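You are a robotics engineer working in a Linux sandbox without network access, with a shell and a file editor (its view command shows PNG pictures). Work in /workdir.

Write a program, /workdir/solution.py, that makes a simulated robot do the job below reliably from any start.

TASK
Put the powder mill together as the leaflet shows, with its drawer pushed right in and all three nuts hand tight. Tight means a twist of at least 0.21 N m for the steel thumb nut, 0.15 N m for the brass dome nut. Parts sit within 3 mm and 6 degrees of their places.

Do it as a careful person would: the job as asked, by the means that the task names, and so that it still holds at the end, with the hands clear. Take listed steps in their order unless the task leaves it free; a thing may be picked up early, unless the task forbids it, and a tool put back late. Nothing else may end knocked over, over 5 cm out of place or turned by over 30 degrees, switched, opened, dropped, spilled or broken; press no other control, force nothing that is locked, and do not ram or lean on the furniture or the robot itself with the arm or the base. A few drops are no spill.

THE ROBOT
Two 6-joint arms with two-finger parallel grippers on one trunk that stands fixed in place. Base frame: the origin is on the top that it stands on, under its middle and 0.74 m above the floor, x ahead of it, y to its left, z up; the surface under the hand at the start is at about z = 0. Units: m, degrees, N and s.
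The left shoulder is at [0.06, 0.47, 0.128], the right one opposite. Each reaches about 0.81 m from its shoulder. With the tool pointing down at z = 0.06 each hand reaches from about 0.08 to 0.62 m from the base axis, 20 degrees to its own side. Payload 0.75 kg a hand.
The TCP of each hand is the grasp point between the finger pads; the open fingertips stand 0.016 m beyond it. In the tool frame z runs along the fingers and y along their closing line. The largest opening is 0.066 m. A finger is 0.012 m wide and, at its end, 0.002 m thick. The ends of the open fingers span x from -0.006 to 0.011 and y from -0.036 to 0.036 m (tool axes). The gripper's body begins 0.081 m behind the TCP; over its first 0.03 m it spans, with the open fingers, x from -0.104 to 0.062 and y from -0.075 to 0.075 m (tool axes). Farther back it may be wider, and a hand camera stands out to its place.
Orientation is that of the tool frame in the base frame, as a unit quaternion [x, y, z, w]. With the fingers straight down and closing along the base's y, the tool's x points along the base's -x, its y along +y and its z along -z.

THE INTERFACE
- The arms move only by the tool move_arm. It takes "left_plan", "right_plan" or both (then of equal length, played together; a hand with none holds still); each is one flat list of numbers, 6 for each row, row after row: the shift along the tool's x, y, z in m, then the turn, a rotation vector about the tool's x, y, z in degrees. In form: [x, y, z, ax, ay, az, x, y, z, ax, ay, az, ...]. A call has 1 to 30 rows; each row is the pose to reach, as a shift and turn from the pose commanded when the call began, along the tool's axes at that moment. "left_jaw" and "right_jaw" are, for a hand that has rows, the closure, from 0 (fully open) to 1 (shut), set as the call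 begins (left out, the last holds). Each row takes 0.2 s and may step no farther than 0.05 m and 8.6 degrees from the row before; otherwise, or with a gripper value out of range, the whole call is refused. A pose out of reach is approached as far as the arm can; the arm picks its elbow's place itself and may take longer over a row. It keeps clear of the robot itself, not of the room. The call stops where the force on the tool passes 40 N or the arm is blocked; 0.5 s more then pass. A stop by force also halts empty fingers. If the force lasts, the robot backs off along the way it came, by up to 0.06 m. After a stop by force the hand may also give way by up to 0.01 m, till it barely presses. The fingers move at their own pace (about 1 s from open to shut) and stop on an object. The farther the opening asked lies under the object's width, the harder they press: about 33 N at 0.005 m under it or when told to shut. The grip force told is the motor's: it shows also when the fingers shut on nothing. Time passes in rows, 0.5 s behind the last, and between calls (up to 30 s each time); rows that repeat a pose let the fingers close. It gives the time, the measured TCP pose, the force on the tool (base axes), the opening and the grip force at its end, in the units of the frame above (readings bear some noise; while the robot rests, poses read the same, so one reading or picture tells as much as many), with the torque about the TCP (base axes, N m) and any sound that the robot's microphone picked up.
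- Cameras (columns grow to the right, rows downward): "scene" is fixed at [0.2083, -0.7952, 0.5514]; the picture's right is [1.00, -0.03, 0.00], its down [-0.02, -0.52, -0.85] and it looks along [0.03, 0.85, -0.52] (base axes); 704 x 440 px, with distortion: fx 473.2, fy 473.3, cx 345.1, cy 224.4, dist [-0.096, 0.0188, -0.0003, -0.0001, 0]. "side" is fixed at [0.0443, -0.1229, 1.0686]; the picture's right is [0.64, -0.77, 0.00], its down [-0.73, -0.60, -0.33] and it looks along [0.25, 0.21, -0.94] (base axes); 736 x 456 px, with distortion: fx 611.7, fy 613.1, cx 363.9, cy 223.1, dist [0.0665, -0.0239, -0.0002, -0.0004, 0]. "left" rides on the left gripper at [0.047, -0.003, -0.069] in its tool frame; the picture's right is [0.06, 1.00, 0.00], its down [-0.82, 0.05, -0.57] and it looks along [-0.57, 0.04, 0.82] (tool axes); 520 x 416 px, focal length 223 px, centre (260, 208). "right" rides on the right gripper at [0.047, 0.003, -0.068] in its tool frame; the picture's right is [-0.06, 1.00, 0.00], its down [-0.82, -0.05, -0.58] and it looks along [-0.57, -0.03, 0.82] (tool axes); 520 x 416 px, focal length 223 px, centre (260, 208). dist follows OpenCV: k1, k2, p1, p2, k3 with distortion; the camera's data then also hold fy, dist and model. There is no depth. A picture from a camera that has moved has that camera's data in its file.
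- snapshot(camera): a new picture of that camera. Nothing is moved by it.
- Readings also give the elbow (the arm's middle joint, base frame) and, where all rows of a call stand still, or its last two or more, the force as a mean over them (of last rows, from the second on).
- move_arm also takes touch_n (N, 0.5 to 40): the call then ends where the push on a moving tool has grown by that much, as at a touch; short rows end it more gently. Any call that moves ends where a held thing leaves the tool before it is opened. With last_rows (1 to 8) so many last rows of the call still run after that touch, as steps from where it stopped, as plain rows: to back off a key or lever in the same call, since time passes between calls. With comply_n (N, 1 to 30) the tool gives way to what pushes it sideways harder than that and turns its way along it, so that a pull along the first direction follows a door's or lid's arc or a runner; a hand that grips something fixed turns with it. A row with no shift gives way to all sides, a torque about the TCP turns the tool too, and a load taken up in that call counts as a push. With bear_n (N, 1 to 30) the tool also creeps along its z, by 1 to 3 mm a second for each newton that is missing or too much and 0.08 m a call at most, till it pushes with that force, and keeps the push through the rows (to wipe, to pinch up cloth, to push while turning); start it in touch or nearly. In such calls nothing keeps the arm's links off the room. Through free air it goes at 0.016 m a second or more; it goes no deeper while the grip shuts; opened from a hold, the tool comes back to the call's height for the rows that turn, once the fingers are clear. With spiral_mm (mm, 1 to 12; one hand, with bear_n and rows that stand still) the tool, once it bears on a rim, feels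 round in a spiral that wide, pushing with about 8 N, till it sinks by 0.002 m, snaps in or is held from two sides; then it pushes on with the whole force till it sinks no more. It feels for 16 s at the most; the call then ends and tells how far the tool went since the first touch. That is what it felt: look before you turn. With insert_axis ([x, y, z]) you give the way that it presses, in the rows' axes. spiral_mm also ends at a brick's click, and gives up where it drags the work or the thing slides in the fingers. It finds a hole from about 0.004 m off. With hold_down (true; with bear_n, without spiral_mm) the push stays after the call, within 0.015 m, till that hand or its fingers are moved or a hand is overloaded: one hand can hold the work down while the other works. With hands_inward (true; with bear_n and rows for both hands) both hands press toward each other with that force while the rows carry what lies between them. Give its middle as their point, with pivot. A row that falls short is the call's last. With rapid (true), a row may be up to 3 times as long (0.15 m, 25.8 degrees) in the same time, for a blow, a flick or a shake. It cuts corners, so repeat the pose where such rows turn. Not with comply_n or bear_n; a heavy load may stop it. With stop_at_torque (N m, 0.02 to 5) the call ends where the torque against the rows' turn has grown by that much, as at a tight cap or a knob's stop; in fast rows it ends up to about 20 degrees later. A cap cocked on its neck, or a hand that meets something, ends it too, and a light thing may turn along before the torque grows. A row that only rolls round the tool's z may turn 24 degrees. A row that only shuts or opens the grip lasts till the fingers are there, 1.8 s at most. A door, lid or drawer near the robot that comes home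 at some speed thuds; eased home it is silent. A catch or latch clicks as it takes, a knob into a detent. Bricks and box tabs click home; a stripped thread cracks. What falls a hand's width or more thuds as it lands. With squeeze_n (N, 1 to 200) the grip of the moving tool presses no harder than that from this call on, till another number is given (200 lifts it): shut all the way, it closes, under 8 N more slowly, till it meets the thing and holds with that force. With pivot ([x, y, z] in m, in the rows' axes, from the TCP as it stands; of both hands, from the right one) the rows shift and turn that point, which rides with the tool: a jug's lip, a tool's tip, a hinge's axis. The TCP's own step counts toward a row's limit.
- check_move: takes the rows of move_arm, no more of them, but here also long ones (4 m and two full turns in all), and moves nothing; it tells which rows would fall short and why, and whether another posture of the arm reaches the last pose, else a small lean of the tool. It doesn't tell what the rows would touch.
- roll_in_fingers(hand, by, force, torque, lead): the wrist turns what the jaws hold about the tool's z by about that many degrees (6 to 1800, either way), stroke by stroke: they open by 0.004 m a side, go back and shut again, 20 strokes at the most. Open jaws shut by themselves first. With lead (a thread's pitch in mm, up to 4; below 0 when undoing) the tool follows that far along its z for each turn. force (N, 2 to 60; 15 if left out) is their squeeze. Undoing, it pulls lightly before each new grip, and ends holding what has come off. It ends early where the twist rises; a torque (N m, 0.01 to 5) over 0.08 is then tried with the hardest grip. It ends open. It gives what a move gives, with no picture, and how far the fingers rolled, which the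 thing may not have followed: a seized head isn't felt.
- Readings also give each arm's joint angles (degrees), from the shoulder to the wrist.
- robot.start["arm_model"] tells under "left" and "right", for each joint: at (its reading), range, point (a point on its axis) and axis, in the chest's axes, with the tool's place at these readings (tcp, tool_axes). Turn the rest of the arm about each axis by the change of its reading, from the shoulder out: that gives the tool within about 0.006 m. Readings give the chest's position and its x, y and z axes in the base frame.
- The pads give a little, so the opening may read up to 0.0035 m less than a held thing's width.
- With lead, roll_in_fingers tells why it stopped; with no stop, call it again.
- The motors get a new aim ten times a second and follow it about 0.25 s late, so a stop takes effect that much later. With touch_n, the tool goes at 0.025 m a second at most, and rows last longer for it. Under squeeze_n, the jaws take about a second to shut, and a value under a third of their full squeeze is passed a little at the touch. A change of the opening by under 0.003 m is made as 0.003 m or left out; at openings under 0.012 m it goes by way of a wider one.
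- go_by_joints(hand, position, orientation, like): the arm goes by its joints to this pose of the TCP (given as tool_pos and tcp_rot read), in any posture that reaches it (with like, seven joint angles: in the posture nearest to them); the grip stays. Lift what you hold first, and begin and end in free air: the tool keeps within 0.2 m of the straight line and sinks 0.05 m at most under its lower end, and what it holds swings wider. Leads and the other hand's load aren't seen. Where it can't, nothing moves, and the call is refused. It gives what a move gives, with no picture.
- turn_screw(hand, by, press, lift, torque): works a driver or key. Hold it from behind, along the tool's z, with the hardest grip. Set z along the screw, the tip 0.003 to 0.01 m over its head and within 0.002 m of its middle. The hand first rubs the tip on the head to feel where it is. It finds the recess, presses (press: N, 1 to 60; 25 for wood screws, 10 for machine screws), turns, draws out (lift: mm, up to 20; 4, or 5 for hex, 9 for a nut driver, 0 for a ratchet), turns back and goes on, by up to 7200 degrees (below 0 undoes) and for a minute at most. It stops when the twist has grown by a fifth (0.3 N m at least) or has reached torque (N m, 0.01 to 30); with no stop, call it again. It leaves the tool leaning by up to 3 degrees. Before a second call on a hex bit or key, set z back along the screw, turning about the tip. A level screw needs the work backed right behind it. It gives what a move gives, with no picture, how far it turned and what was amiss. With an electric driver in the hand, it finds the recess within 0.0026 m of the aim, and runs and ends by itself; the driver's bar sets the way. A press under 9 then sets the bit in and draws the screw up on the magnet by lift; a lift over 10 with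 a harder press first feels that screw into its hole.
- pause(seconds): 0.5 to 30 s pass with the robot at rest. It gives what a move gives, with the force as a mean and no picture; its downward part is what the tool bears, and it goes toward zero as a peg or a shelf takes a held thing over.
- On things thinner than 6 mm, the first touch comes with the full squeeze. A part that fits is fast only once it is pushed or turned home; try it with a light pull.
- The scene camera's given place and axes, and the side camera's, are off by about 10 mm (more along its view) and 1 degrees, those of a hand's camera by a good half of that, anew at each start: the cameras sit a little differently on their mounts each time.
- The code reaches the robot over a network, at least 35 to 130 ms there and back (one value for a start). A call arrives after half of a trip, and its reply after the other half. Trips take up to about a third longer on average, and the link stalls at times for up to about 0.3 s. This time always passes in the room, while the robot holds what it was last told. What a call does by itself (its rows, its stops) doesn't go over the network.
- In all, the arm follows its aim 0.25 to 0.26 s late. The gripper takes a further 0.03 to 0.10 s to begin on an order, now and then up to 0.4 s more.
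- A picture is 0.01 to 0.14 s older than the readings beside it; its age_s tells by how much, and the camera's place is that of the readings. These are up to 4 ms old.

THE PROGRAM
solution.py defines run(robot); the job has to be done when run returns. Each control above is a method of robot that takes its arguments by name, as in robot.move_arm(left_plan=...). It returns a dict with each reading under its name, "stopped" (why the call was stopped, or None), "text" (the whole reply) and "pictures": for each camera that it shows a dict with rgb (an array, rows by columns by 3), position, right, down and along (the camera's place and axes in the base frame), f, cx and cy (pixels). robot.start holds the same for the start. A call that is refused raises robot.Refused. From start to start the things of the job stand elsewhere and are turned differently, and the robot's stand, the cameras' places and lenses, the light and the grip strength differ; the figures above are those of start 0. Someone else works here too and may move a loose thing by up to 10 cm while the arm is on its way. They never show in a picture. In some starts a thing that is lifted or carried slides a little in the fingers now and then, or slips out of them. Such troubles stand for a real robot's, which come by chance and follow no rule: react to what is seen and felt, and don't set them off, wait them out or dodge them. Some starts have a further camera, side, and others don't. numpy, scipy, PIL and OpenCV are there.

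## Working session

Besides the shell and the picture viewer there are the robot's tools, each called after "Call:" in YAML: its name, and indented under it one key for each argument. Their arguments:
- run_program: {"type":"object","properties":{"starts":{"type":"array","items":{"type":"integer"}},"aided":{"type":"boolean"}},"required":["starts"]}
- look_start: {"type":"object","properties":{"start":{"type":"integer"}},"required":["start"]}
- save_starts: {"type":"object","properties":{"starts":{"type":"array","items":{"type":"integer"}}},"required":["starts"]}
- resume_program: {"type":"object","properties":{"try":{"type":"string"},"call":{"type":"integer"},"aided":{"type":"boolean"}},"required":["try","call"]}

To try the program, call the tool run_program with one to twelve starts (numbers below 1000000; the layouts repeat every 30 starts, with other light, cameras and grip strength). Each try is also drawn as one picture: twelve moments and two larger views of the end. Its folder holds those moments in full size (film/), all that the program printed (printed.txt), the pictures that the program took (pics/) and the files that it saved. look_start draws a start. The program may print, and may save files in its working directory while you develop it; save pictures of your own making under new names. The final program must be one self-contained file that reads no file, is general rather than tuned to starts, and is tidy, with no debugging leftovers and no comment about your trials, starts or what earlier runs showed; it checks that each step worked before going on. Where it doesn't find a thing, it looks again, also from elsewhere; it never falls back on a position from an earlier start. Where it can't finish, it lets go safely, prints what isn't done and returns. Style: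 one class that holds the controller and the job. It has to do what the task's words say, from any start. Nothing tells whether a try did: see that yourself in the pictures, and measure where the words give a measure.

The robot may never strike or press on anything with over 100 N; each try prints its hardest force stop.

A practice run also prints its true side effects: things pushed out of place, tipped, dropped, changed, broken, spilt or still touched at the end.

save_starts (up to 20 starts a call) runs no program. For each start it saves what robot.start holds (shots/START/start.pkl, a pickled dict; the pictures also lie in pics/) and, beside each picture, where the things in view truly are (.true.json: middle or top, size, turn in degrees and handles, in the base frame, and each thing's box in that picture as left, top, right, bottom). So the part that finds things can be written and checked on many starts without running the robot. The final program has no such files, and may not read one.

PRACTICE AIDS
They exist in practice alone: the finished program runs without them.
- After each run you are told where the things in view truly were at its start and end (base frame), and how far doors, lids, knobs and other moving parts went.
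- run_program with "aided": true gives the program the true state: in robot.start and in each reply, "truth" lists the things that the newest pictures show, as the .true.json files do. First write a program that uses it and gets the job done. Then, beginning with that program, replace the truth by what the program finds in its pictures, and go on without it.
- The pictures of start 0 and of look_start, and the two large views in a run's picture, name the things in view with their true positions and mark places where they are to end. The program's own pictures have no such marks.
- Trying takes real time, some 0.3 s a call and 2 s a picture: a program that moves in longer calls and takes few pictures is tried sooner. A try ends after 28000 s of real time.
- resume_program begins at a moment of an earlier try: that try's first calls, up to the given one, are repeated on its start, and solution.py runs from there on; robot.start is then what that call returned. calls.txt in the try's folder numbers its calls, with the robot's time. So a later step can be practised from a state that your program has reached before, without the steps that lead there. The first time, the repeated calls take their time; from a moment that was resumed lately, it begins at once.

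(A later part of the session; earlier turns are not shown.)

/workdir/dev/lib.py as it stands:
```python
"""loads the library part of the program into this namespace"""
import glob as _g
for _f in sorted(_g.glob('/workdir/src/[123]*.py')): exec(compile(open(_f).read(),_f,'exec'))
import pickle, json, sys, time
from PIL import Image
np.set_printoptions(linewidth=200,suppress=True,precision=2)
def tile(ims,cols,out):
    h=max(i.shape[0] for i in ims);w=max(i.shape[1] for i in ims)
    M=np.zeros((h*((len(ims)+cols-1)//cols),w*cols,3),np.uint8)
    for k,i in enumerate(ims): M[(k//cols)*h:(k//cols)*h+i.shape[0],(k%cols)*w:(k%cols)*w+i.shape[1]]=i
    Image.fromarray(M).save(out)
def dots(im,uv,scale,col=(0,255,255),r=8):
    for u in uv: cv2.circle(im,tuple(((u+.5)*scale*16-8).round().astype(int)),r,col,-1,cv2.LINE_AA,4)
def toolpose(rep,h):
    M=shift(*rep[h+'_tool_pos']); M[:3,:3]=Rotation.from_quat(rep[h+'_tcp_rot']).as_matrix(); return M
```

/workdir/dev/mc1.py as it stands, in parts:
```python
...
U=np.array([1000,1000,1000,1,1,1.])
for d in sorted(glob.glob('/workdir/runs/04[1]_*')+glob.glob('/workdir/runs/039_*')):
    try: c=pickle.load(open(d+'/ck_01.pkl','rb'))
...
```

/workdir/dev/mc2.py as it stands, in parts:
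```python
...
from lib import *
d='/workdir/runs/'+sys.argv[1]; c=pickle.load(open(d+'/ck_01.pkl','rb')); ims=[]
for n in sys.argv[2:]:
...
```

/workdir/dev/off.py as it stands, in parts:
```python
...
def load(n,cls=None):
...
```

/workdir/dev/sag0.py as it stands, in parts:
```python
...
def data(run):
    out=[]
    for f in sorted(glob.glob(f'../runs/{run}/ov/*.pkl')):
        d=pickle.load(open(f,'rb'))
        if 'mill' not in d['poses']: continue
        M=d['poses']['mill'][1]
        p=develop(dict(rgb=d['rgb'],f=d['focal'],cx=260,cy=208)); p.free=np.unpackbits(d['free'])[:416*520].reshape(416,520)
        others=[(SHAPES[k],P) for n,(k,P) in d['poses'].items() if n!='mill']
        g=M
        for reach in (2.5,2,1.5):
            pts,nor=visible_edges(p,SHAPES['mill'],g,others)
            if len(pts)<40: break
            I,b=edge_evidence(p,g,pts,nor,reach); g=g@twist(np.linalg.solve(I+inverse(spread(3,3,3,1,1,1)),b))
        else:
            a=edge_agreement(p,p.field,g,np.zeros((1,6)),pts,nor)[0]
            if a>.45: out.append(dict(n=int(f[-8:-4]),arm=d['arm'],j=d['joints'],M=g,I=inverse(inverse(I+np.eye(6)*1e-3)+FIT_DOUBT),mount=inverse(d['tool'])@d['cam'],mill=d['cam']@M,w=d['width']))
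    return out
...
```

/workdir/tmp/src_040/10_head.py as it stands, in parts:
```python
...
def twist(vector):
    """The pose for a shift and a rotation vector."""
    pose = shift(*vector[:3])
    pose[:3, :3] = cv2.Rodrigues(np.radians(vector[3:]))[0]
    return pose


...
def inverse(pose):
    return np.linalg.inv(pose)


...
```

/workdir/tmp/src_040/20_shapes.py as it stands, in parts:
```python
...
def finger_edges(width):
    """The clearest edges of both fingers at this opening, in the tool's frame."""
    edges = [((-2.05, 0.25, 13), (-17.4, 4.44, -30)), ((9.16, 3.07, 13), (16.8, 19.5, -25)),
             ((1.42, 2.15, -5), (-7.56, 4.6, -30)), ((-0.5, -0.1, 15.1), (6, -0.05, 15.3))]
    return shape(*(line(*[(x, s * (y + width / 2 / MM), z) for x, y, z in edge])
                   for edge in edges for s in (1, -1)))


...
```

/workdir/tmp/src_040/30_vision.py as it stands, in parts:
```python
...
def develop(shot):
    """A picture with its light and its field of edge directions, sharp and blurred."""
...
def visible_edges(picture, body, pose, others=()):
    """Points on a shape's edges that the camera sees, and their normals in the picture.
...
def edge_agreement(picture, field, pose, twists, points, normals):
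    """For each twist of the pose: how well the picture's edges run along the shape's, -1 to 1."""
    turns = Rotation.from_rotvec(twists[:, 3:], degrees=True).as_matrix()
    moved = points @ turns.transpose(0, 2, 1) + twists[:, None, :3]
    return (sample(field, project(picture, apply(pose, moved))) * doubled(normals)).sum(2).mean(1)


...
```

View /workdir/tmp/a.png

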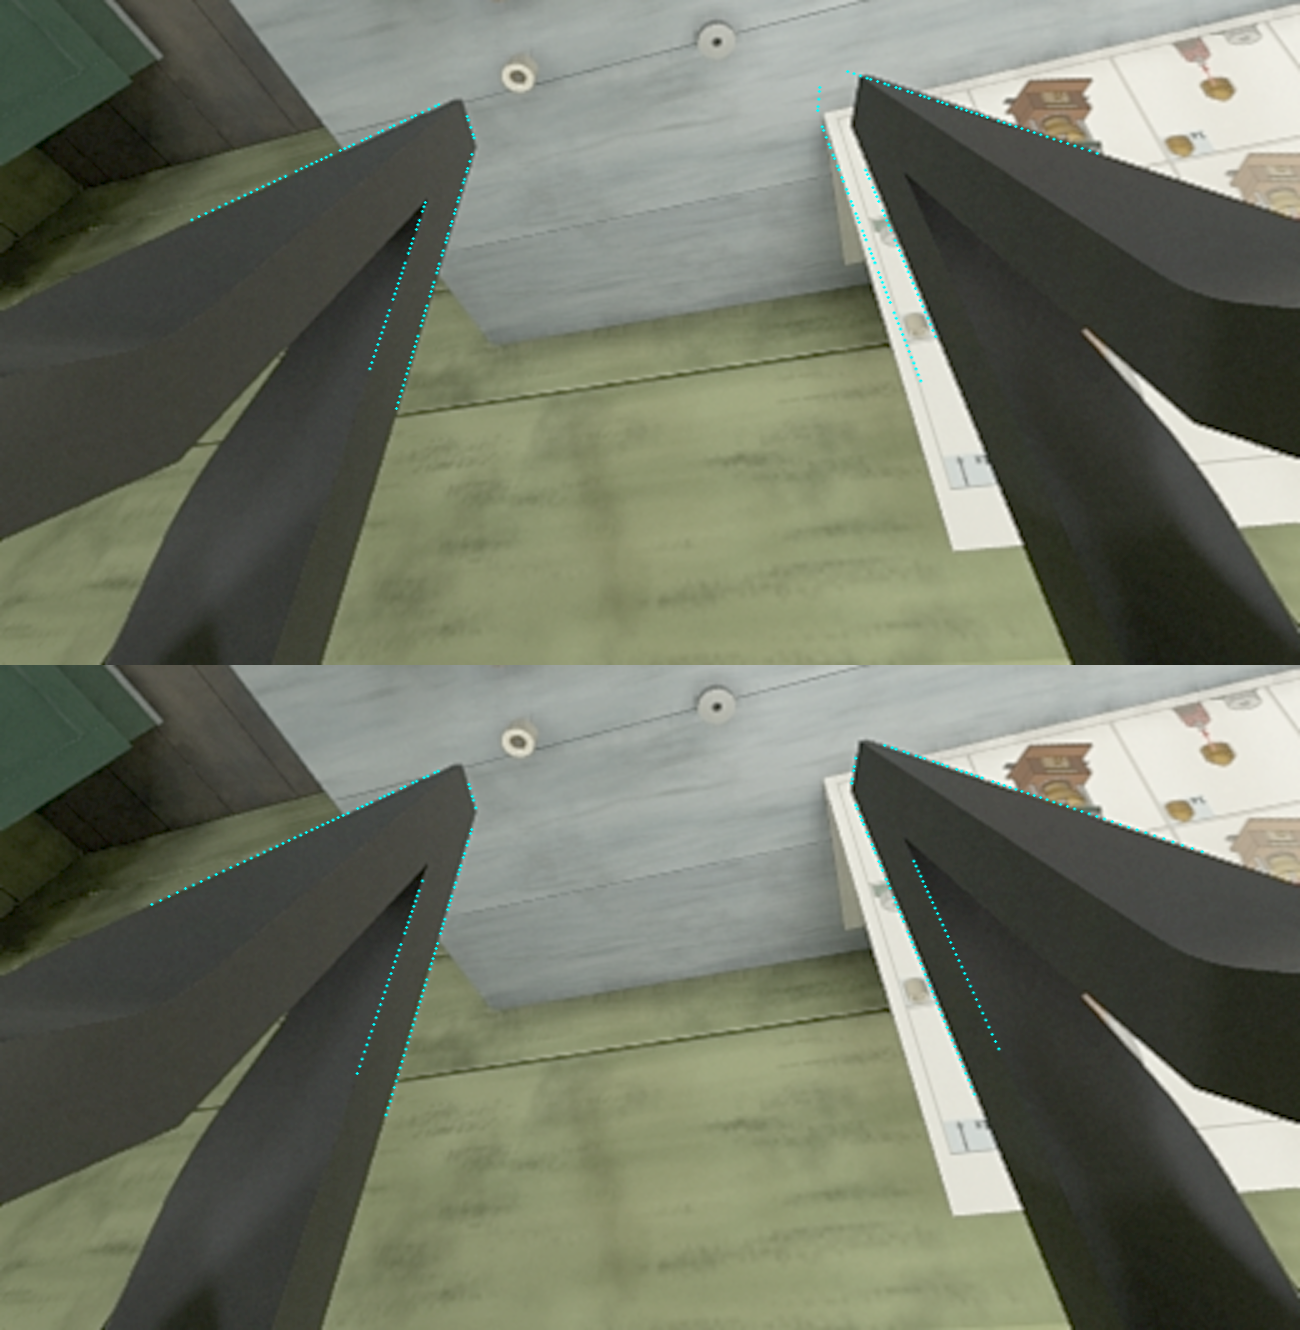

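```bash
cd /workdir/dev; cat > mc6.py <<'E'
from lib import *
import glob
for d in sorted(glob.glob('/workdir/runs/04[1]_*')+glob.glob('/workdir/runs/039_*')):
    try: c=pickle.load(open(d+'/ck_01.pkl','rb'))
    except Exception as e: continue
    out={'left':[],'right':[]}
    for f in sorted(glob.glob(d+'/ov/*.pkl'))[:130]:
        o=pickle.load(open(f,'rb'))
        if not .028<o['width']<.045 or len(out[o['arm']])>7: continue
        a=[a for a in c['arms'] if a.name==o['arm']][0]; p=develop(dict(rgb=o['rgb'],f=o['focal'],cx=260,cy=208))
        M=inverse(a.camera.anchor@twist(c['state'][a.camera.slot]))
        out[o['arm']].append(edge_agreement(p,p.field,M,np.zeros((1,6)),*visible_edges(p,finger_edges(o['width']),M))[0])
    print(d[-12:],*[np.array(v) for v in out.values()])
E
python mc6.py; grep -n "edge_agreement" ../src/*.py; sed -n 1,174p ../src/60_plan.py
```

```text
/039_start80 [] []
/039_start81 [0.82 0.79 0.75 0.72 0.66 0.94 0.93 0.94] [0.81 0.8  0.85 0.8  0.74 0.82 0.8  0.77]
/039_start82 [0.72 0.79 0.81 0.8  0.91 0.91 0.92 0.92] [0.78 0.83 0.87 0.82 0.73 0.8  0.79 0.76]
/039_start83 [0.89 0.88 0.82 0.8  0.81 0.8  0.72 0.77] [0.78 0.79 0.92 0.89 0.87 0.84 0.86 0.93]
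/039_start84 [] [0.76 0.77 0.9  0.89 0.84 0.83 0.87 0.75]
/039_start85 [0.76 0.79 0.78 0.76 0.89 0.93 0.92 0.92] [0.81 0.86 0.85 0.76 0.76 0.72 0.68 0.92]
/039_start86 [0.8  0.77 0.77 0.76] [0.86 0.84 0.84 0.82 0.87 0.81 0.86 0.82]
/039_start87 [] [0.91 0.92 0.86 0.86 0.78 0.74 0.73 0.71]
/039_start88 [0.86 0.83 0.79 0.92 0.92 0.91 0.93 0.93] [0.87 0.81 0.8  0.85 0.94 0.94 0.93 0.77]
/039_start89 [] [0.91 0.91 0.78 0.76 0.71 0.69 0.88 0.86]
/039_start92 [] [0.91 0.89 0.84 0.83 0.88 0.87 0.84 0.82]
/039_start93 [0.7  0.72 0.72 0.67 0.91 0.91 0.92 0.91] [0.77 0.8  0.84 0.86 0.9  0.79 0.79 0.8 ]
41_start1000 [] [0.83 0.82 0.89 0.85 0.86 0.82 0.72 0.72]
41_start1009 [0.76 0.79 0.78 0.77 0.73 0.84 0.83 0.84] [0.78 0.77 0.78 0.75 0.78 0.75 0.79 0.83]
041_start101 [0.82 0.72 0.7  0.63 0.58 0.94 0.94 0.94] [0.77 0.8  0.88 0.84 0.87 0.81 0.76 0.93]
041_start103 [0.88 0.83 0.82 0.83 0.73] [0.71 0.8  0.77 0.7  0.67 0.64 0.62 0.8 ]
041_start105 [] [0.1  0.1  0.1  0.11 0.1  0.11 0.11 0.09]
041_start107 [] [0.9  0.88 0.84 0.81 0.76 0.79 0.88 0.77]
/041_start94 [0.95 0.94 0.95 0.95 0.95 0.94 0.94 0.95] [0.93 0.94 0.87 0.87 0.94 0.95 0.93 0.8 ]
/041_start95 [] [0.93 0.92 0.89 0.89 0.87 0.83 0.89 0.86]
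/041_start96 [0.67 0.7  0.7  0.69] [0.91 0.93 0.88 0.85 0.84 0.78 0.78 0.71]
/041_start97 [0.93 0.93 0.93 0.93 0.93 0.93 0.93 0.94] [0.92 0.92 0.85 0.85 0.79 0.77 0.72 0.79]
/041_start98 [0.86 0.86 0.77 0.77 0.76 0.73 0.66 0.84] [0.88 0.85 0.75 0.77 0.73 0.81 0.78 0.74]
/041_start99 [0.73 0.74 0.73 0.8  0.76 0.73 0.72 0.71] [0.86 0.78 0.71 0.82 0.85 0.86 0.81 0.82]
../src/30_vision.py:84:def edge_agreement(picture, field, pose, twists, points, normals):
../src/30_vision.py:106:        score = edge_agreement(picture, field, pose, tries @ root.T, points, normals)
../src/37_find.py:123:            agreement = edge_agreement(picture, picture.field, seen, best[None], points, normals)[0]
../src/40_state.py:139:        agreement = edge_agreement(picture, picture.field, guess, np.zeros((1, 6)), points, normals)[0]
    # ------------------------------------------------------------------ planning

    def other(self, arm):
        return self.arms[arm is self.arms[0]]

    def relief(self, without=None, hand=None):
        """The height map of all that stands on the bench, and of a hand above it."""
        clouds = [apply(self.pose(thing), thing.shape.skin) for thing in self.things.values()
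                  if thing is not without and not any(arm.load is thing for arm in self.arms)]
        if hand:
            clouds.append(apply(self.pose(hand), gripper_points(hand.width)))
        points, relief = np.vstack(clouds), self.clutter.copy()
        np.maximum.at(relief, cells(points), points[:, 2].astype(np.float32))
        return relief

    def held(self, arm):
        """The pose of the load in the tool's frame."""
        return arm.load.anchor @ twist(self.state[arm.load.slot])

    def stations(self, arm, joints):
        """Joint waypoints above and around a pose, drawn toward the shoulder where need be."""
        moves = [shift(z=z) for z in (0.02, 0.05, 0.09, 0.14, 0.2, 0.27, 0.35)]
        moves += [turn('z', angle) @ shift(x=x, z=z) @ turn('z', -angle)
                  for angle in range(0, 360, 45) for x, z in ((0.05, 0.005), (0.11, 0.02), (0.08, 0.1))]
        for move in moves:
            tool = move @ arm_links(arm.side, joints)[2]
            for _ in range(30):
                if arm_joints(arm.side, tool)[2] > EASY_BEND:
                    break
                tool[:2, 3] += 0.015 * (shoulder(arm.side) - tool[:3, 3])[:2]
            station = arm_joints(arm.side, tool)
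            if in_range(station) and body_room(arm.side, station) > 0.015:
                yield station

    def route(self, arm, goal, width):
        """The shortest joint path to a goal that keeps the hand and its load off everything."""
        reliefs = grown(self.relief(hand=self.other(arm)))
        points = np.vstack([gripper_points(width), finger_points(arm.width)])
        if arm.load:
            points = np.vstack([points, apply(self.held(arm), arm.load.shape.skin[::7])])
        ends = [self.tool(arm, joints) for joints in (arm.joints, goal)]

        def free(joints, widest):
            tool = self.tool(arm, joints)
            margin = min(widest, *(0.3 * gap(tool, end) for end in ends))
            if margin < 1.5 * MARGINS[0]:
                return True
            moved = apply(tool, points)
            relief = reliefs[np.searchsorted(MARGINS, margin, side='right') - 1]
            return np.all(moved[:, 2] - margin > relief[cells(moved)])

        stations = [*self.stations(arm, arm.joints), *self.stations(arm, goal)]
        for widest in MARGINS[:0:-1]:
            nodes = np.array([arm.joints, goal, *(joints for joints in stations if free(joints, widest))])
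            tools = [self.tool(arm, joints) for joints in nodes]
            length = np.array([[gap(a, b) for a in tools] for b in tools]) + 0.03
            length += MM * np.abs(nodes[:, None] - nodes).max(2)
            checked = set()
            while (before := dijkstra(length, indices=0, return_predecessors=True)[1])[1] >= 0:
                path = [1]
                while path[0] != 0:
                    path.insert(0, before[path[0]])
                for a, b in set(zip(path, path[1:])) - checked:
                    steps = np.linspace(nodes[a], nodes[b], int(length[a, b] / 0.012) + 2)
                    if not all(free(joints, widest) for joints in self.random.permutation(steps)):
                        length[a, b] = length[b, a] = 0
                        break
                    checked.add((a, b))
                else:
                    return np.repeat(nodes[path[1:]], 2, axis=0)[:-1]
        raise Mishap(f'the {arm.name} arm has no free way')

    def travel(self, arm, tool, width=None, alone=True):
        """Takes the tool to a pose over whatever is in the way; the other arm makes room."""
        if alone and abs(self.other(arm).joints[0]) > 8:
            self.park(self.other(arm))
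        self.drive(arm, self.route(arm, self.joints_for(arm, tool), width or arm.width), width)

    def park(self, arm):
        rest = arm_joints(arm.side, shift(0.3, arm.side * SHOULDER[1], 0.28) @ DOWN)
        self.drive(arm, self.route(arm, rest, arm.width))

    def effort(self, arm, tool, lift, reliefs, points):
        """How awkward it is to come down by lift to this pose; infinite where it can't be done."""
        low, high = self.joints_for(arm, tool), self.joints_for(arm, shift(z=lift) @ tool)
        if not (in_range(low) and in_range(high)) or np.abs(high - low).max() > 60:
            return np.inf
        room = clearance(reliefs, apply(tool, points))
        cramped = max(0, 0.025 - body_room(arm.side, low)) if room else np.inf
        if cramped > 0.04:
            return np.inf
        glance = 180 - tilt(tool @ arm.camera.anchor)
        return (0.016 / room + 300 * cramped + max(0, 50 - high[2]) / 20 + max(0, glance - 45) / 15
                + max(0, 25 - abs(low[4])) / 10 + abs(low[3]) / 100 + abs(low[5]) / 400)

    def grips(self, holds):
        """All the ways to hold a part by these pinches; after mishaps, chance has a say in their cost."""
        return [Record(arm=arm, hold=hold, grasp=grasp_pose(hold, flip, lean),
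                       cost=hold.cost + abs(lean) / 20 + self.random.uniform(0, max(0, self.mishaps - 1)))
                for arm in self.arms for hold in holds for flip in hold.flips for lean in hold.leans]

    def easiest(self, grip, poses, lift, reliefs, opening):
        """The least effort of a grip at any of these poses of the part, and which pose that is."""
        points = gripper_points(opening(grip.hold))
        return min((self.effort(grip.arm, pose @ grip.grasp, lift, reliefs, points), k)
                   for k, pose in enumerate(poses))

    def rate_grips(self, part, seats, lift, holds):
        """The grips, each with its effort of taking the part and of coming down on the best seat."""
        reliefs, grips = grown(self.relief(without=part)), self.grips(holds)
        turns = HANDLING[part.kind].turns
        lying = [self.pose(part) @ turn('z', angle) for angle in turns]
        for grip in grips:
            grip.take, which = self.easiest(grip, lying, 0.04, reliefs, gape)
            grip.turn = turns[which]
            grip.put, grip.seat = self.easiest(grip, seats, lift, reliefs, ajar) if seats else (0, None)
            grip.put += 2 * grip.hold.cost
        return grips

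    def upside_down(self, part):
        return part.kind in TIPS and tilt(self.pose(part)) > 120

    def free_spots(self, part, origin):
        """Poses at which a part would stand well apart from everything, the nearest first.

        A part that is upside down can only be turned as far as its side in one grip.
        """
        relief = self.relief(without=part)
        relief[cells(apply(self.pose(self.things['mill']), DOORWAY))] = 1
        taken, turns = cv2.dilate(relief, disc(0.035)) > 0, HANDLING[part.kind].turns
        rests = [turn('z', angle) for angle in range(0, 360 // len(turns), 30)]
        if self.upside_down(part):
            side = next(tipped_rests(part.kind))
            rests = [turn('z', angle) @ side for angle in range(0, 360, 60)]
        spots = [shift(x, y) @ rest for x in np.arange(0.14, 0.47, 0.04)
                 for y in np.arange(-0.44, 0.45, 0.04) for rest in rests]
        return sorted((spot for spot in spots if not taken[cells(apply(spot, part.shape.skin[::5]))].any()),
                      key=lambda spot: np.linalg.norm(spot[:3, 3] - origin))

    def plan_relay(self, part, grips, onward=True):
        """The best grip and spot for moving a part on the bench, with the effort of going on."""
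        def best_few(effort):
            usable = sorted((grip for grip in grips if effort(grip) < np.inf), key=effort)
            return [grip for arm in self.arms for grip in [grip for grip in usable if grip.arm is arm][:4]]

        def least(few, effort, poses, opening):
            options = [(*self.easiest(grip, poses, 0.04, reliefs, opening), grip) for grip in few]
            return min(((effort(grip) + there, k, grip) for there, k, grip in options),
                       key=lambda option: option[0], default=(np.inf, 0, None))

        def taking(grip):
            return grip.cost + grip.take

        def putting(grip):
            return grip.cost + grip.put

        reliefs, origin = grown(self.relief(without=part)), self.pose(part)[:3, 3]
        takers, putters, best = best_few(taking), best_few(putting), Record(cost=np.inf)
        if not (takers and putters):
            return best
        floor = min(map(taking, takers)) + 0.8 + onward * (min(map(putting, putters)) + 0.8)
        turns = HANDLING[part.kind].turns
        for spot in self.free_spots(part, origin):
            way = 5 * np.linalg.norm(spot[:3, 3] - origin)
            if floor + way > best.cost:
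                break
            poses = [spot @ turn('z', angle) for angle in turns[::1 + len(turns) // 20]]
            cost, which, grip = least(takers, taking, poses, ajar)
            if onward and cost < best.cost:
                cost += least(putters, putting, poses, gape)[0]
            if cost + way < best.cost:
                best = Record(cost=cost + way, grip=grip, spot=poses[which])
        return best
```

```bash
cd /workdir/runs; sed -n 30,66p 041_start105/calls.txt | cut -c1-200
```

```text
30 65.7 s snapshot
31 67.0 s move_arm
32 67.1 s snapshot
33 68.5 s move_arm
34 69.8 s move_arm
35 71.0 s move_arm
36 71.0 s snapshot
37 72.4 s move_arm
38 72.4 s snapshot
39 73.3 s move_arm
40 73.4 s snapshot
41 74.5 s move_arm
42 75.2 s move_arm
43 76.2 s move_arm
44 77.2 s move_arm
45 78.1 s move_arm
46 79.0 s move_arm
47 79.8 s move_arm
48 80.8 s move_arm
49 81.7 s move_arm
50 82.7 s move_arm
51 83.7 s move_arm
52 84.6 s move_arm
53 85.6 s move_arm
54 85.6 s snapshot
55 87.1 s move_arm
56 88.3 s move_arm
57 89.8 s move_arm
58 89.9 s snapshot
59 91.0 s move_arm
60 91.0 s snapshot
61 92.8 s move_arm
62 94.0 s move_arm
63 94.0 s snapshot
64 95.8 s move_arm
65 96.5 s go_by_joints
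66 97.3 s go_by_joints
```

```bash
cd /workdir/runs; for d in 039_* 041_* 033_* ; do f=$d/log.txt; [ -f $f ] || continue; awk '/===== put in the crank/{p=1} /===== put in the dome/{p=0} p' $f | awk '/let go/{q=1} /take /{q=0} q' | grep -E "fit crank|CONFIRM|!!" | sed "s/^/$d/" | cut -c1-150; done 2>/dev/null
```

```text
039_start81  #502 fit crank True a=[0.56 0.56] d=[ 1.2  0.2  0.9 -0.   2.5  0.3]
039_start81  CONFIRM crank true [  0.    3.3 157. ] y60 t3 est [  0.   0. 160.] y60 t0.0
039_start82  #545 fit crank True a=[0.69] d=[ 0.5 -0.3  0.8 -0.1  0.8 -0.3]
039_start82  CONFIRM crank true [ -3.9   0.  158. ] y179 t2 est [ -0.   0. 160.] y180 t0.0
039_start83  #575 fit crank True a=[0.66] d=[ 0.9  0.1  0.7 -0.2  0.9  0.6]
039_start83  CONFIRM crank true [ -0.1  -2.4 157. ] y-119 t2 est [ -0.   0. 160.] y-119 t0.0
039_start84  #536 fit crank True a=[0.63 0.64] d=[ 1.4 -0.4  0.3  0.2  0.9 -1.6]
039_start84  CONFIRM crank true [ -4.1  -2.5 157. ] y-122 t3 est [  0.   0. 160.] y-122 t0.0
039_start85  #646 fit crank True a=[0.58 0.58] d=[ 0.5 -0.1  0.5  0.   1.5 -0.1]
039_start85  CONFIRM crank true [  2.9   1.9 157. ] y60 t3 est [  0.   0. 160.] y60 t0.0
039_start86  #576 fit crank True a=[0.61 0.62] d=[ 0.8  0.4 -0.5 -0.4  0.9  0.1]
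039_start86  CONFIRM crank true [  0.6  -2.8 157. ] y-119 t3 est [  0.   0. 160.] y-120 t0.0
039_start87  #746 fit crank True a=[0.59 0.59] d=[ 0.4 -0.   0.6  0.   0.6 -0.7]
039_start87  CONFIRM crank true [ -3.1  -1.5 157. ] y-121 t2 est [  0.  -0. 160.] y-121 t0.0
039_start88  #616 fit crank True a=[0.69] d=[ 0.5 -0.2 -0.2 -0.4  1.   0.6]
039_start88  CONFIRM crank true [ -3.   -1.6 157. ] y-120 t2 est [  0.  -0. 160.] y-119 t0.0
039_start89  #587 fit crank True a=[0.68] d=[ 1.4 -0.6  1.   0.5  2.7  0.6]
039_start89  CONFIRM crank true [  0.1  -2.7 157. ] y-119 t3 est [  0.   0. 160.] y-119 t0.0
039_start92  #621 fit crank True a=[0.57 0.6 ] d=[ 1.4 -0.4  0.8  0.4  2.6  0.2]
039_start92  CONFIRM crank true [  5.4   2.5 156. ] y61 t3 est [  0.   0. 160.] y60 t0.0
039_start93  #597 fit crank True a=[0.55 0.55] d=[ 0.3  0.5  0.7 -0.4  2.2 -0.1]
039_start93  CONFIRM crank true [  1.5   1.5 157. ] y60 t3 est [  0.  -0. 160.] y60 t0.0
041_start1000  #597 fit crank True a=[0.55 0.55] d=[ 0.1  0.4  0.3  0.   1.6 -0.1]
041_start1000  CONFIRM crank true [ -1.4   2.  157. ] y59 t2 est [  0.  -0. 160.] y60 t0.0
041_start1009  #559 fit crank True a=[0.73] d=[ 1.4 -0.4  0.1  0.4  1.3  0.1]
041_start1009  CONFIRM crank true [ -4.2  -2.3 157. ] y-120 t2 est [  0.  -0. 160.] y-120 t0.0
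041_start101  #583 fit crank True a=[0.63 0.62] d=[ 0.8 -0.3  0.4  0.1  0.8  0.4]
041_start101  CONFIRM crank true [ -1.2  -2.1 157. ] y-119 t2 est [  0.  -0. 160.] y-120 t0.0
041_start103  #679 fit crank True a=[0.67] d=[ 1.1  0.2  0.5 -0.2  0.9 -0.5]
041_start103  CONFIRM crank true [ -3.4   3.  157. ] y119 t3 est [  0.  -0. 160.] y120 t0.0
041_start107  #577 fit crank True a=[0.56 0.56] d=[ 1.3 -0.1  0.8  0.   2.6  0.6]
041_start107  CONFIRM crank true [  3.4   2.6 156. ] y61 t3 est [  0.  -0. 160.] y61 t0.0
041_start94  #574 fit crank True a=[0.57 0.57] d=[ 1.5  0.4  1.3 -0.5  2.9  3.4]
041_start94  CONFIRM crank true [ -0.    4.4 157. ] y63 t3 est [ -0.   0. 160.] y63 t0.0
041_start95!! #619 put in the crank: the crank slipped out of the fingers
041_start95  #685 fit crank True a=[0.66] d=[-0.2 -0.5  0.4 -0.4  1.  -0.7]
041_start95  CONFIRM crank true [ -1.6  -1.2 157. ] y-120 t2 est [  0.   0. 160.] y-121 t0.0
041_start96  #594 fit crank True a=[0.64 0.64] d=[ 1.1 -0.2  0.5 -0.7  0.6 -0.3]
041_start96  CONFIRM crank true [ -1.1  -2.2 157. ] y-120 t3 est [  0.   0. 160.] y-120 t0.0
041_start97  #569 fit crank True a=[0.7] d=[ 2.   0.2  0.1 -0.2  1.7 -0.9]
041_start97  CONFIRM crank true [  1.8   3.6 157. ] y59 t3 est [  0.  -0. 160.] y59 t0.0
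041_start98  #599 fit crank True a=[0.64 0.65] d=[ 0.3 -0.4  0.9  0.1  1.2  0.1]
041_start98  CONFIRM crank true [ -3.7  -1.  158. ] y-120 t2 est [ -0.  -0. 160.] y-120 t0.0
041_start99  #692 fit crank True a=[0.59 0.6 ] d=[ 0.7 -0.1  1.2  0.   0.  -6.3]
041_start99  #695 fit crank True a=[0.68] d=[ 0.5 -0.4  0.8 -0.7  0.1 -5.3]
041_start99  CONFIRM crank true [ -0.3  -1.8 158. ] y-126 t2 est [  0.   0. 160.] y-125 t0.0
033_start43  #601 fit crank True a=[0.7] d=[ 1.   0.2  1.1 -0.4  0.5  0.3]
033_start43  CONFIRM crank true [ -2.7   2.4 157. ] y120 t3 est [ -0.   0. 160.] y120 t0.0
033_start55  #749 fit crank True a=[0.57 0.57] d=[ 1.7  0.   0.6 -0.3  2.6  5.6]
033_start55  #752 fit crank True a=[0.56 0.58] d=[ 0.8  0.2  0.  -0.3  0.7  5.6]
033_start55  CONFIRM crank true [  3.2   3.1 156. ] y66 t3 est [  0.   0. 160.] y66 t0.0
033_start56  #547 fit crank True a=[0.61 0.62] d=[ 0.6  0.3 -0.5  0.1  0.7  0.1]
033_start56  CONFIRM crank true [  0.6  -2.8 157. ] y-119 t3 est [  0.  -0. 160.] y-120 t0.0
033_start57  #686 fit crank True a=[0.63 0.63] d=[-0.   0.   0.6  0.   0.4 -0.9]
033_start57  CONFIRM crank true [ -3.1  -0.5 158. ] y-121 t2 est [  0.   0. 160.] y-121 t0.0
033_start59  #492 fit crank True a=[0.68] d=[ 0.1 -0.3 -0.2 -0.2  0.9 -0.2]
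033_start59  CONFIRM crank true [  1.1  -1.  158. ] y-120 t2 est [  0.  -0. 160.] y-120 t0.0
033_start60  #584 fit crank True a=[0.64 0.64] d=[ 1.6 -0.8  0.8  0.7  0.6  0.7]
033_start60  CONFIRM crank true [ -0.8   3.3 157. ] y121 t3 est [  0.   0. 160.] y121 t0.0
033_start61  #954 fit crank True a=[0.68] d=[ 1.7 -0.7  1.   0.9  0.7 -0.4]
033_start61  CONFIRM crank true [ -0.1   3.6 157. ] y120 t3 est [  0.   0. 160.] y120 t0.0
033_start62  #700 fit crank True a=[0.67] d=[ 1.3 -0.3  0.1  0.3  1.5 -0.1]
033_start62  CONFIRM crank true [ -1.   -2.6 157. ] y-119 t3 est [  0.  -0. 160.] y-120 t0.0
033_start63  #541 fit crank True a=[0.65] d=[ 0.1  0.4 -0.1 -0.2  0.1 -0.1]
033_start63  CONFIRM crank true [  0.1  -1.2 158. ] y-120 t2 est [  0.  -0. 160.] y-120 t0.0
033_start64  #547 fit crank True a=[0.57 0.56] d=[ 1.3  0.4  1.1 -0.5  2.5 -0.1]
033_start64  CONFIRM crank true [ -0.1   3.8 157. ] y59 t3 est [  0.   0. 160.] y60 t0.0
033_start66  #765 fit crank True a=[0.63 0.64] d=[ 1.3 -0.2  0.3 -0.4  1.3 -0.7]
033_start66  CONFIRM crank true [ -0.5  -2.6 157. ] y-121 t3 est [  0.   0. 160.] y-121 t0.0
033_start71  #499 fit crank True a=[0.65 0.64] d=[ 0.4 -0.1  0.2 -0.2  0.7  0.1]
033_start71  CONFIRM crank true [  0.4  -2.2 158. ] y-120 t2 est [  0.  -0. 160.] y-120 t0.0
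```

```bash
cd /workdir/runs; for d in 039_* 041_* 03[1-8]_* ; do f=$d/log.txt; [ -f $f ] || continue; echo $d $(awk '/===== put in the crank/{p=1} /===== put in the dome/{p=0} p' $f | grep -E "press left" | awk '{print $3}'); done 2>/dev/null | awk 'NF>2'; cat 040_start1009/printed.txt;  cat 040_start1000/printed.txt
```

```text
039_start86 -0.5 0.3
039_start92 -1.6 1.6
041_start1000 0.4 1.6
041_start99 14.7 14.5 14.7 0.7
031_start45 0.2 2.1
031_start50 0.8 0.4
033_start43 18.7 1.8
033_start55 14.9 14.2 1.1
033_start56 0.2 0.6
033_start60 0.6 1.5
033_start61 31.4 18.0 17.2 18.0 17.2 17.5 17.8 17.4 17.7 17.7 18.1 4.0 0.7
033_start62 -0.0 0.5
038_start90 0.1 14.0 0.2
put in the spindle: the spindle slipped out of the fingers
put in the crank: the crank does not go down
put in the crank: the crank does not go down
The mill is put together.
start the drawer: the drawer is not where it was
put in the spindle: the spindle slipped out of the fingers
put in the crank: the crank is not on its seat
put in the crank: the crank is not on its seat
put in the crank: the crank is not on its seat
The mill is put together.
```

```bash
cd /workdir/dev; cat pc.py; ls ../runs/040_start1009/pics | grep png | wc -l;  ls ../runs/040_start1009/pics | grep png | sort -n | sed -n '110,260p' | tr '\n' ' '; wc -l ../runs/040_start1009/calls.txt
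```

```text
"""pc.py run scale cols x0,y0,x1,y1 n... : the nearest saved pictures at or before these calls"""
import sys,os,cv2,numpy as np
from lib import tile
run=sys.argv[1]; sc=float(sys.argv[2]); x0,y0,x1,y1=map(int,sys.argv[4].split(',')); D=f'/workdir/runs/{run}/pics/'
F=sorted((int(f.split('_')[0]),f) for f in os.listdir(D) if f.endswith('.png')); ims=[]
for n in sys.argv[5:]:
    f=[f for k,f in F if k<=int(n)][-1]; im=cv2.resize(cv2.imread(D+f)[y0:y1,x0:x1,::-1],None,fx=sc,fy=sc,interpolation=cv2.INTER_CUBIC); cv2.putText(im,f,(5,20),0,.6,(255,255,0),2); ims.append(im)
tile(ims,int(sys.argv[3]),'/workdir/tmp/a.png')
282
512_right.png 519_right.png 530_right.png 548_right.png 564_right.png 566_right.png 568_right.png 572_right.png 574_right.png 580_right.png 586_right.png 599_right.png 602_right.png 604_right.png 607_right.png 611_right.png 613_right.png 615_right.png 621_right.png 626_right.png 628_right.png 629_right.png 634_right.png 636_right.png 637_right.png 638_right.png 639_right.png 640_right.png 642_right.png 646_right.png 651_right.png 653_right.png 655_right.png 656_right.png 657_right.png 658_right.png 660_right.png 662_right.png 667_right.png 669_right.png 671_right.png 672_right.png 673_right.png 674_right.png 676_right.png 682_right.png 687_right.png 689_right.png 691_right.png 692_right.png 693_right.png 694_right.png 696_right.png 703_right.png 708_right.png 710_right.png 712_right.png 713_right.png 714_right.png 715_right.png 719_right.png 722_right.png 726_right.png 732_right.png 736_right.png 738_right.png 740_right.png 742_right.png 745_right.png 747_right.png 749_left.png 751_left.png 753_left.png 755_left.png 757_left.png 759_left.png 762_right.png 765_right.png 769_right.png 772_right.png 775_right.png 777_right.png 782_right.png 784_right.png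 787_right.png 791_right.png 793_right.png 794_right.png 795_right.png 796_right.png 798_right.png 800_right.png 802_right.png 807_right.png 809_right.png 811_right.png 812_right.png 813_right.png 814_right.png 816_right.png 821_right.png 826_right.png 828_right.png 830_right.png 831_right.png 832_right.png 833_right.png 835_right.png 840_right.png 846_right.png 848_right.png 850_right.png 851_right.png 852_right.png 853_right.png 855_right.png 861_right.png 866_right.png 868_right.png 870_right.png 871_right.png 872_right.png 873_right.png 877_right.png 880_right.png 885_right.png 892_right.png 896_right.png 898_right.png 900_right.png 902_right.png 904_right.png 906_right.png 908_right.png 910_right.png 913_left.png 915_left.png 917_left.png 919_left.png 921_left.png 923_left.png 925_left.png 927_left.png 931_right.png 935_right.png 941_right.png 943_right.png 945_right.png 951_right.png 959_right.png 962_right.png 1051 ../runs/040_start1009/calls.txt
```

```bash
cd /workdir/dev; python pc.py 040_start1009 1.5 5 150,90,370,290 586 607 613 621 634 651 667 687 708 722 775 782 791 807 826 846 866 885 945 951
```

```text
(no output)
```

View /workdir/tmp/a.png

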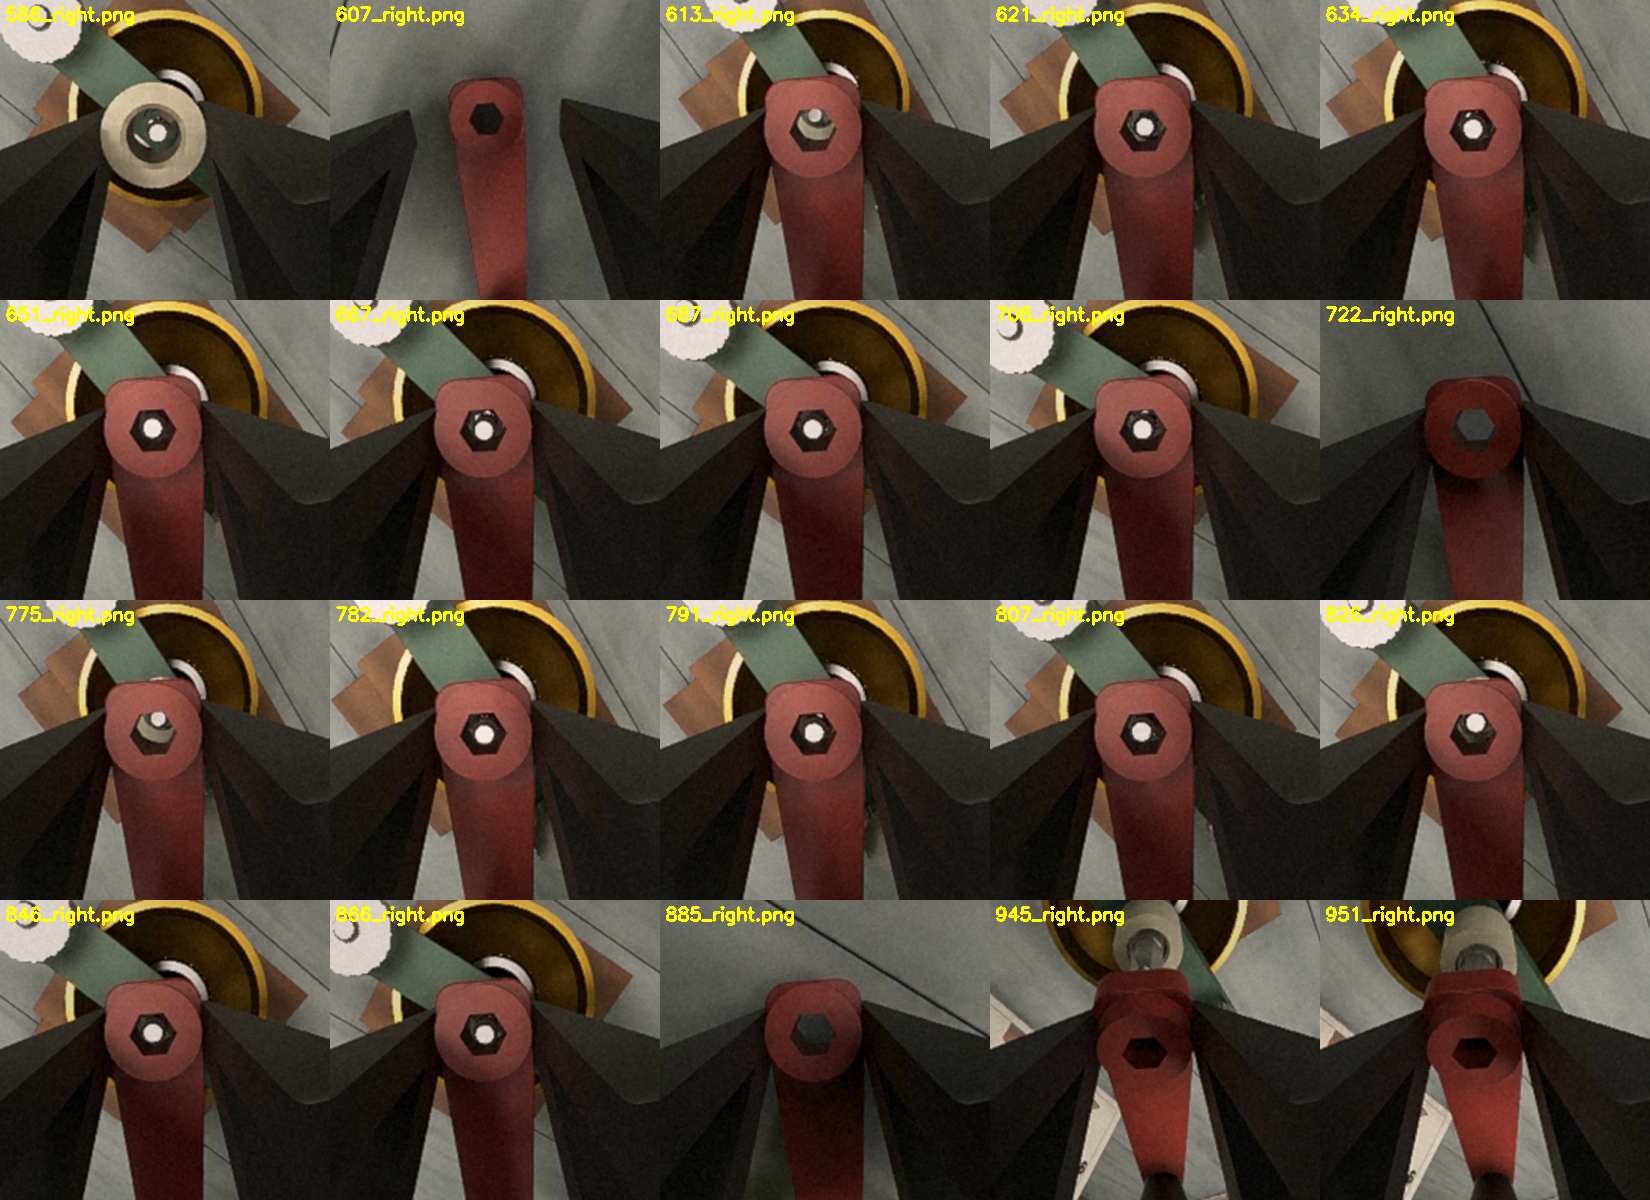

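```bash
cd /workdir/dev; python - <<'E'
import os,cv2,numpy as np
from lib import tile
D='/workdir/runs/040_start1009/pics/'
F=sorted((int(f.split('_')[0]),f) for f in os.listdir(D) if f.endswith('.png')); ims=[]
for k,f in F:
    if 613<=k<=719:
        im=cv2.imread(D+f)[154:198,230:274,::-1]; im=(255*(im/255)**.5).astype(np.uint8); im=cv2.resize(im,None,fx=4.5,fy=4.5,interpolation=cv2.INTER_CUBIC); cv2.putText(im,str(k),(5,20),0,.6,(255,255,0),2); ims.append(im)
tile(ims,8,'/workdir/tmp/a.png')
E
```

```text
(no output)
```

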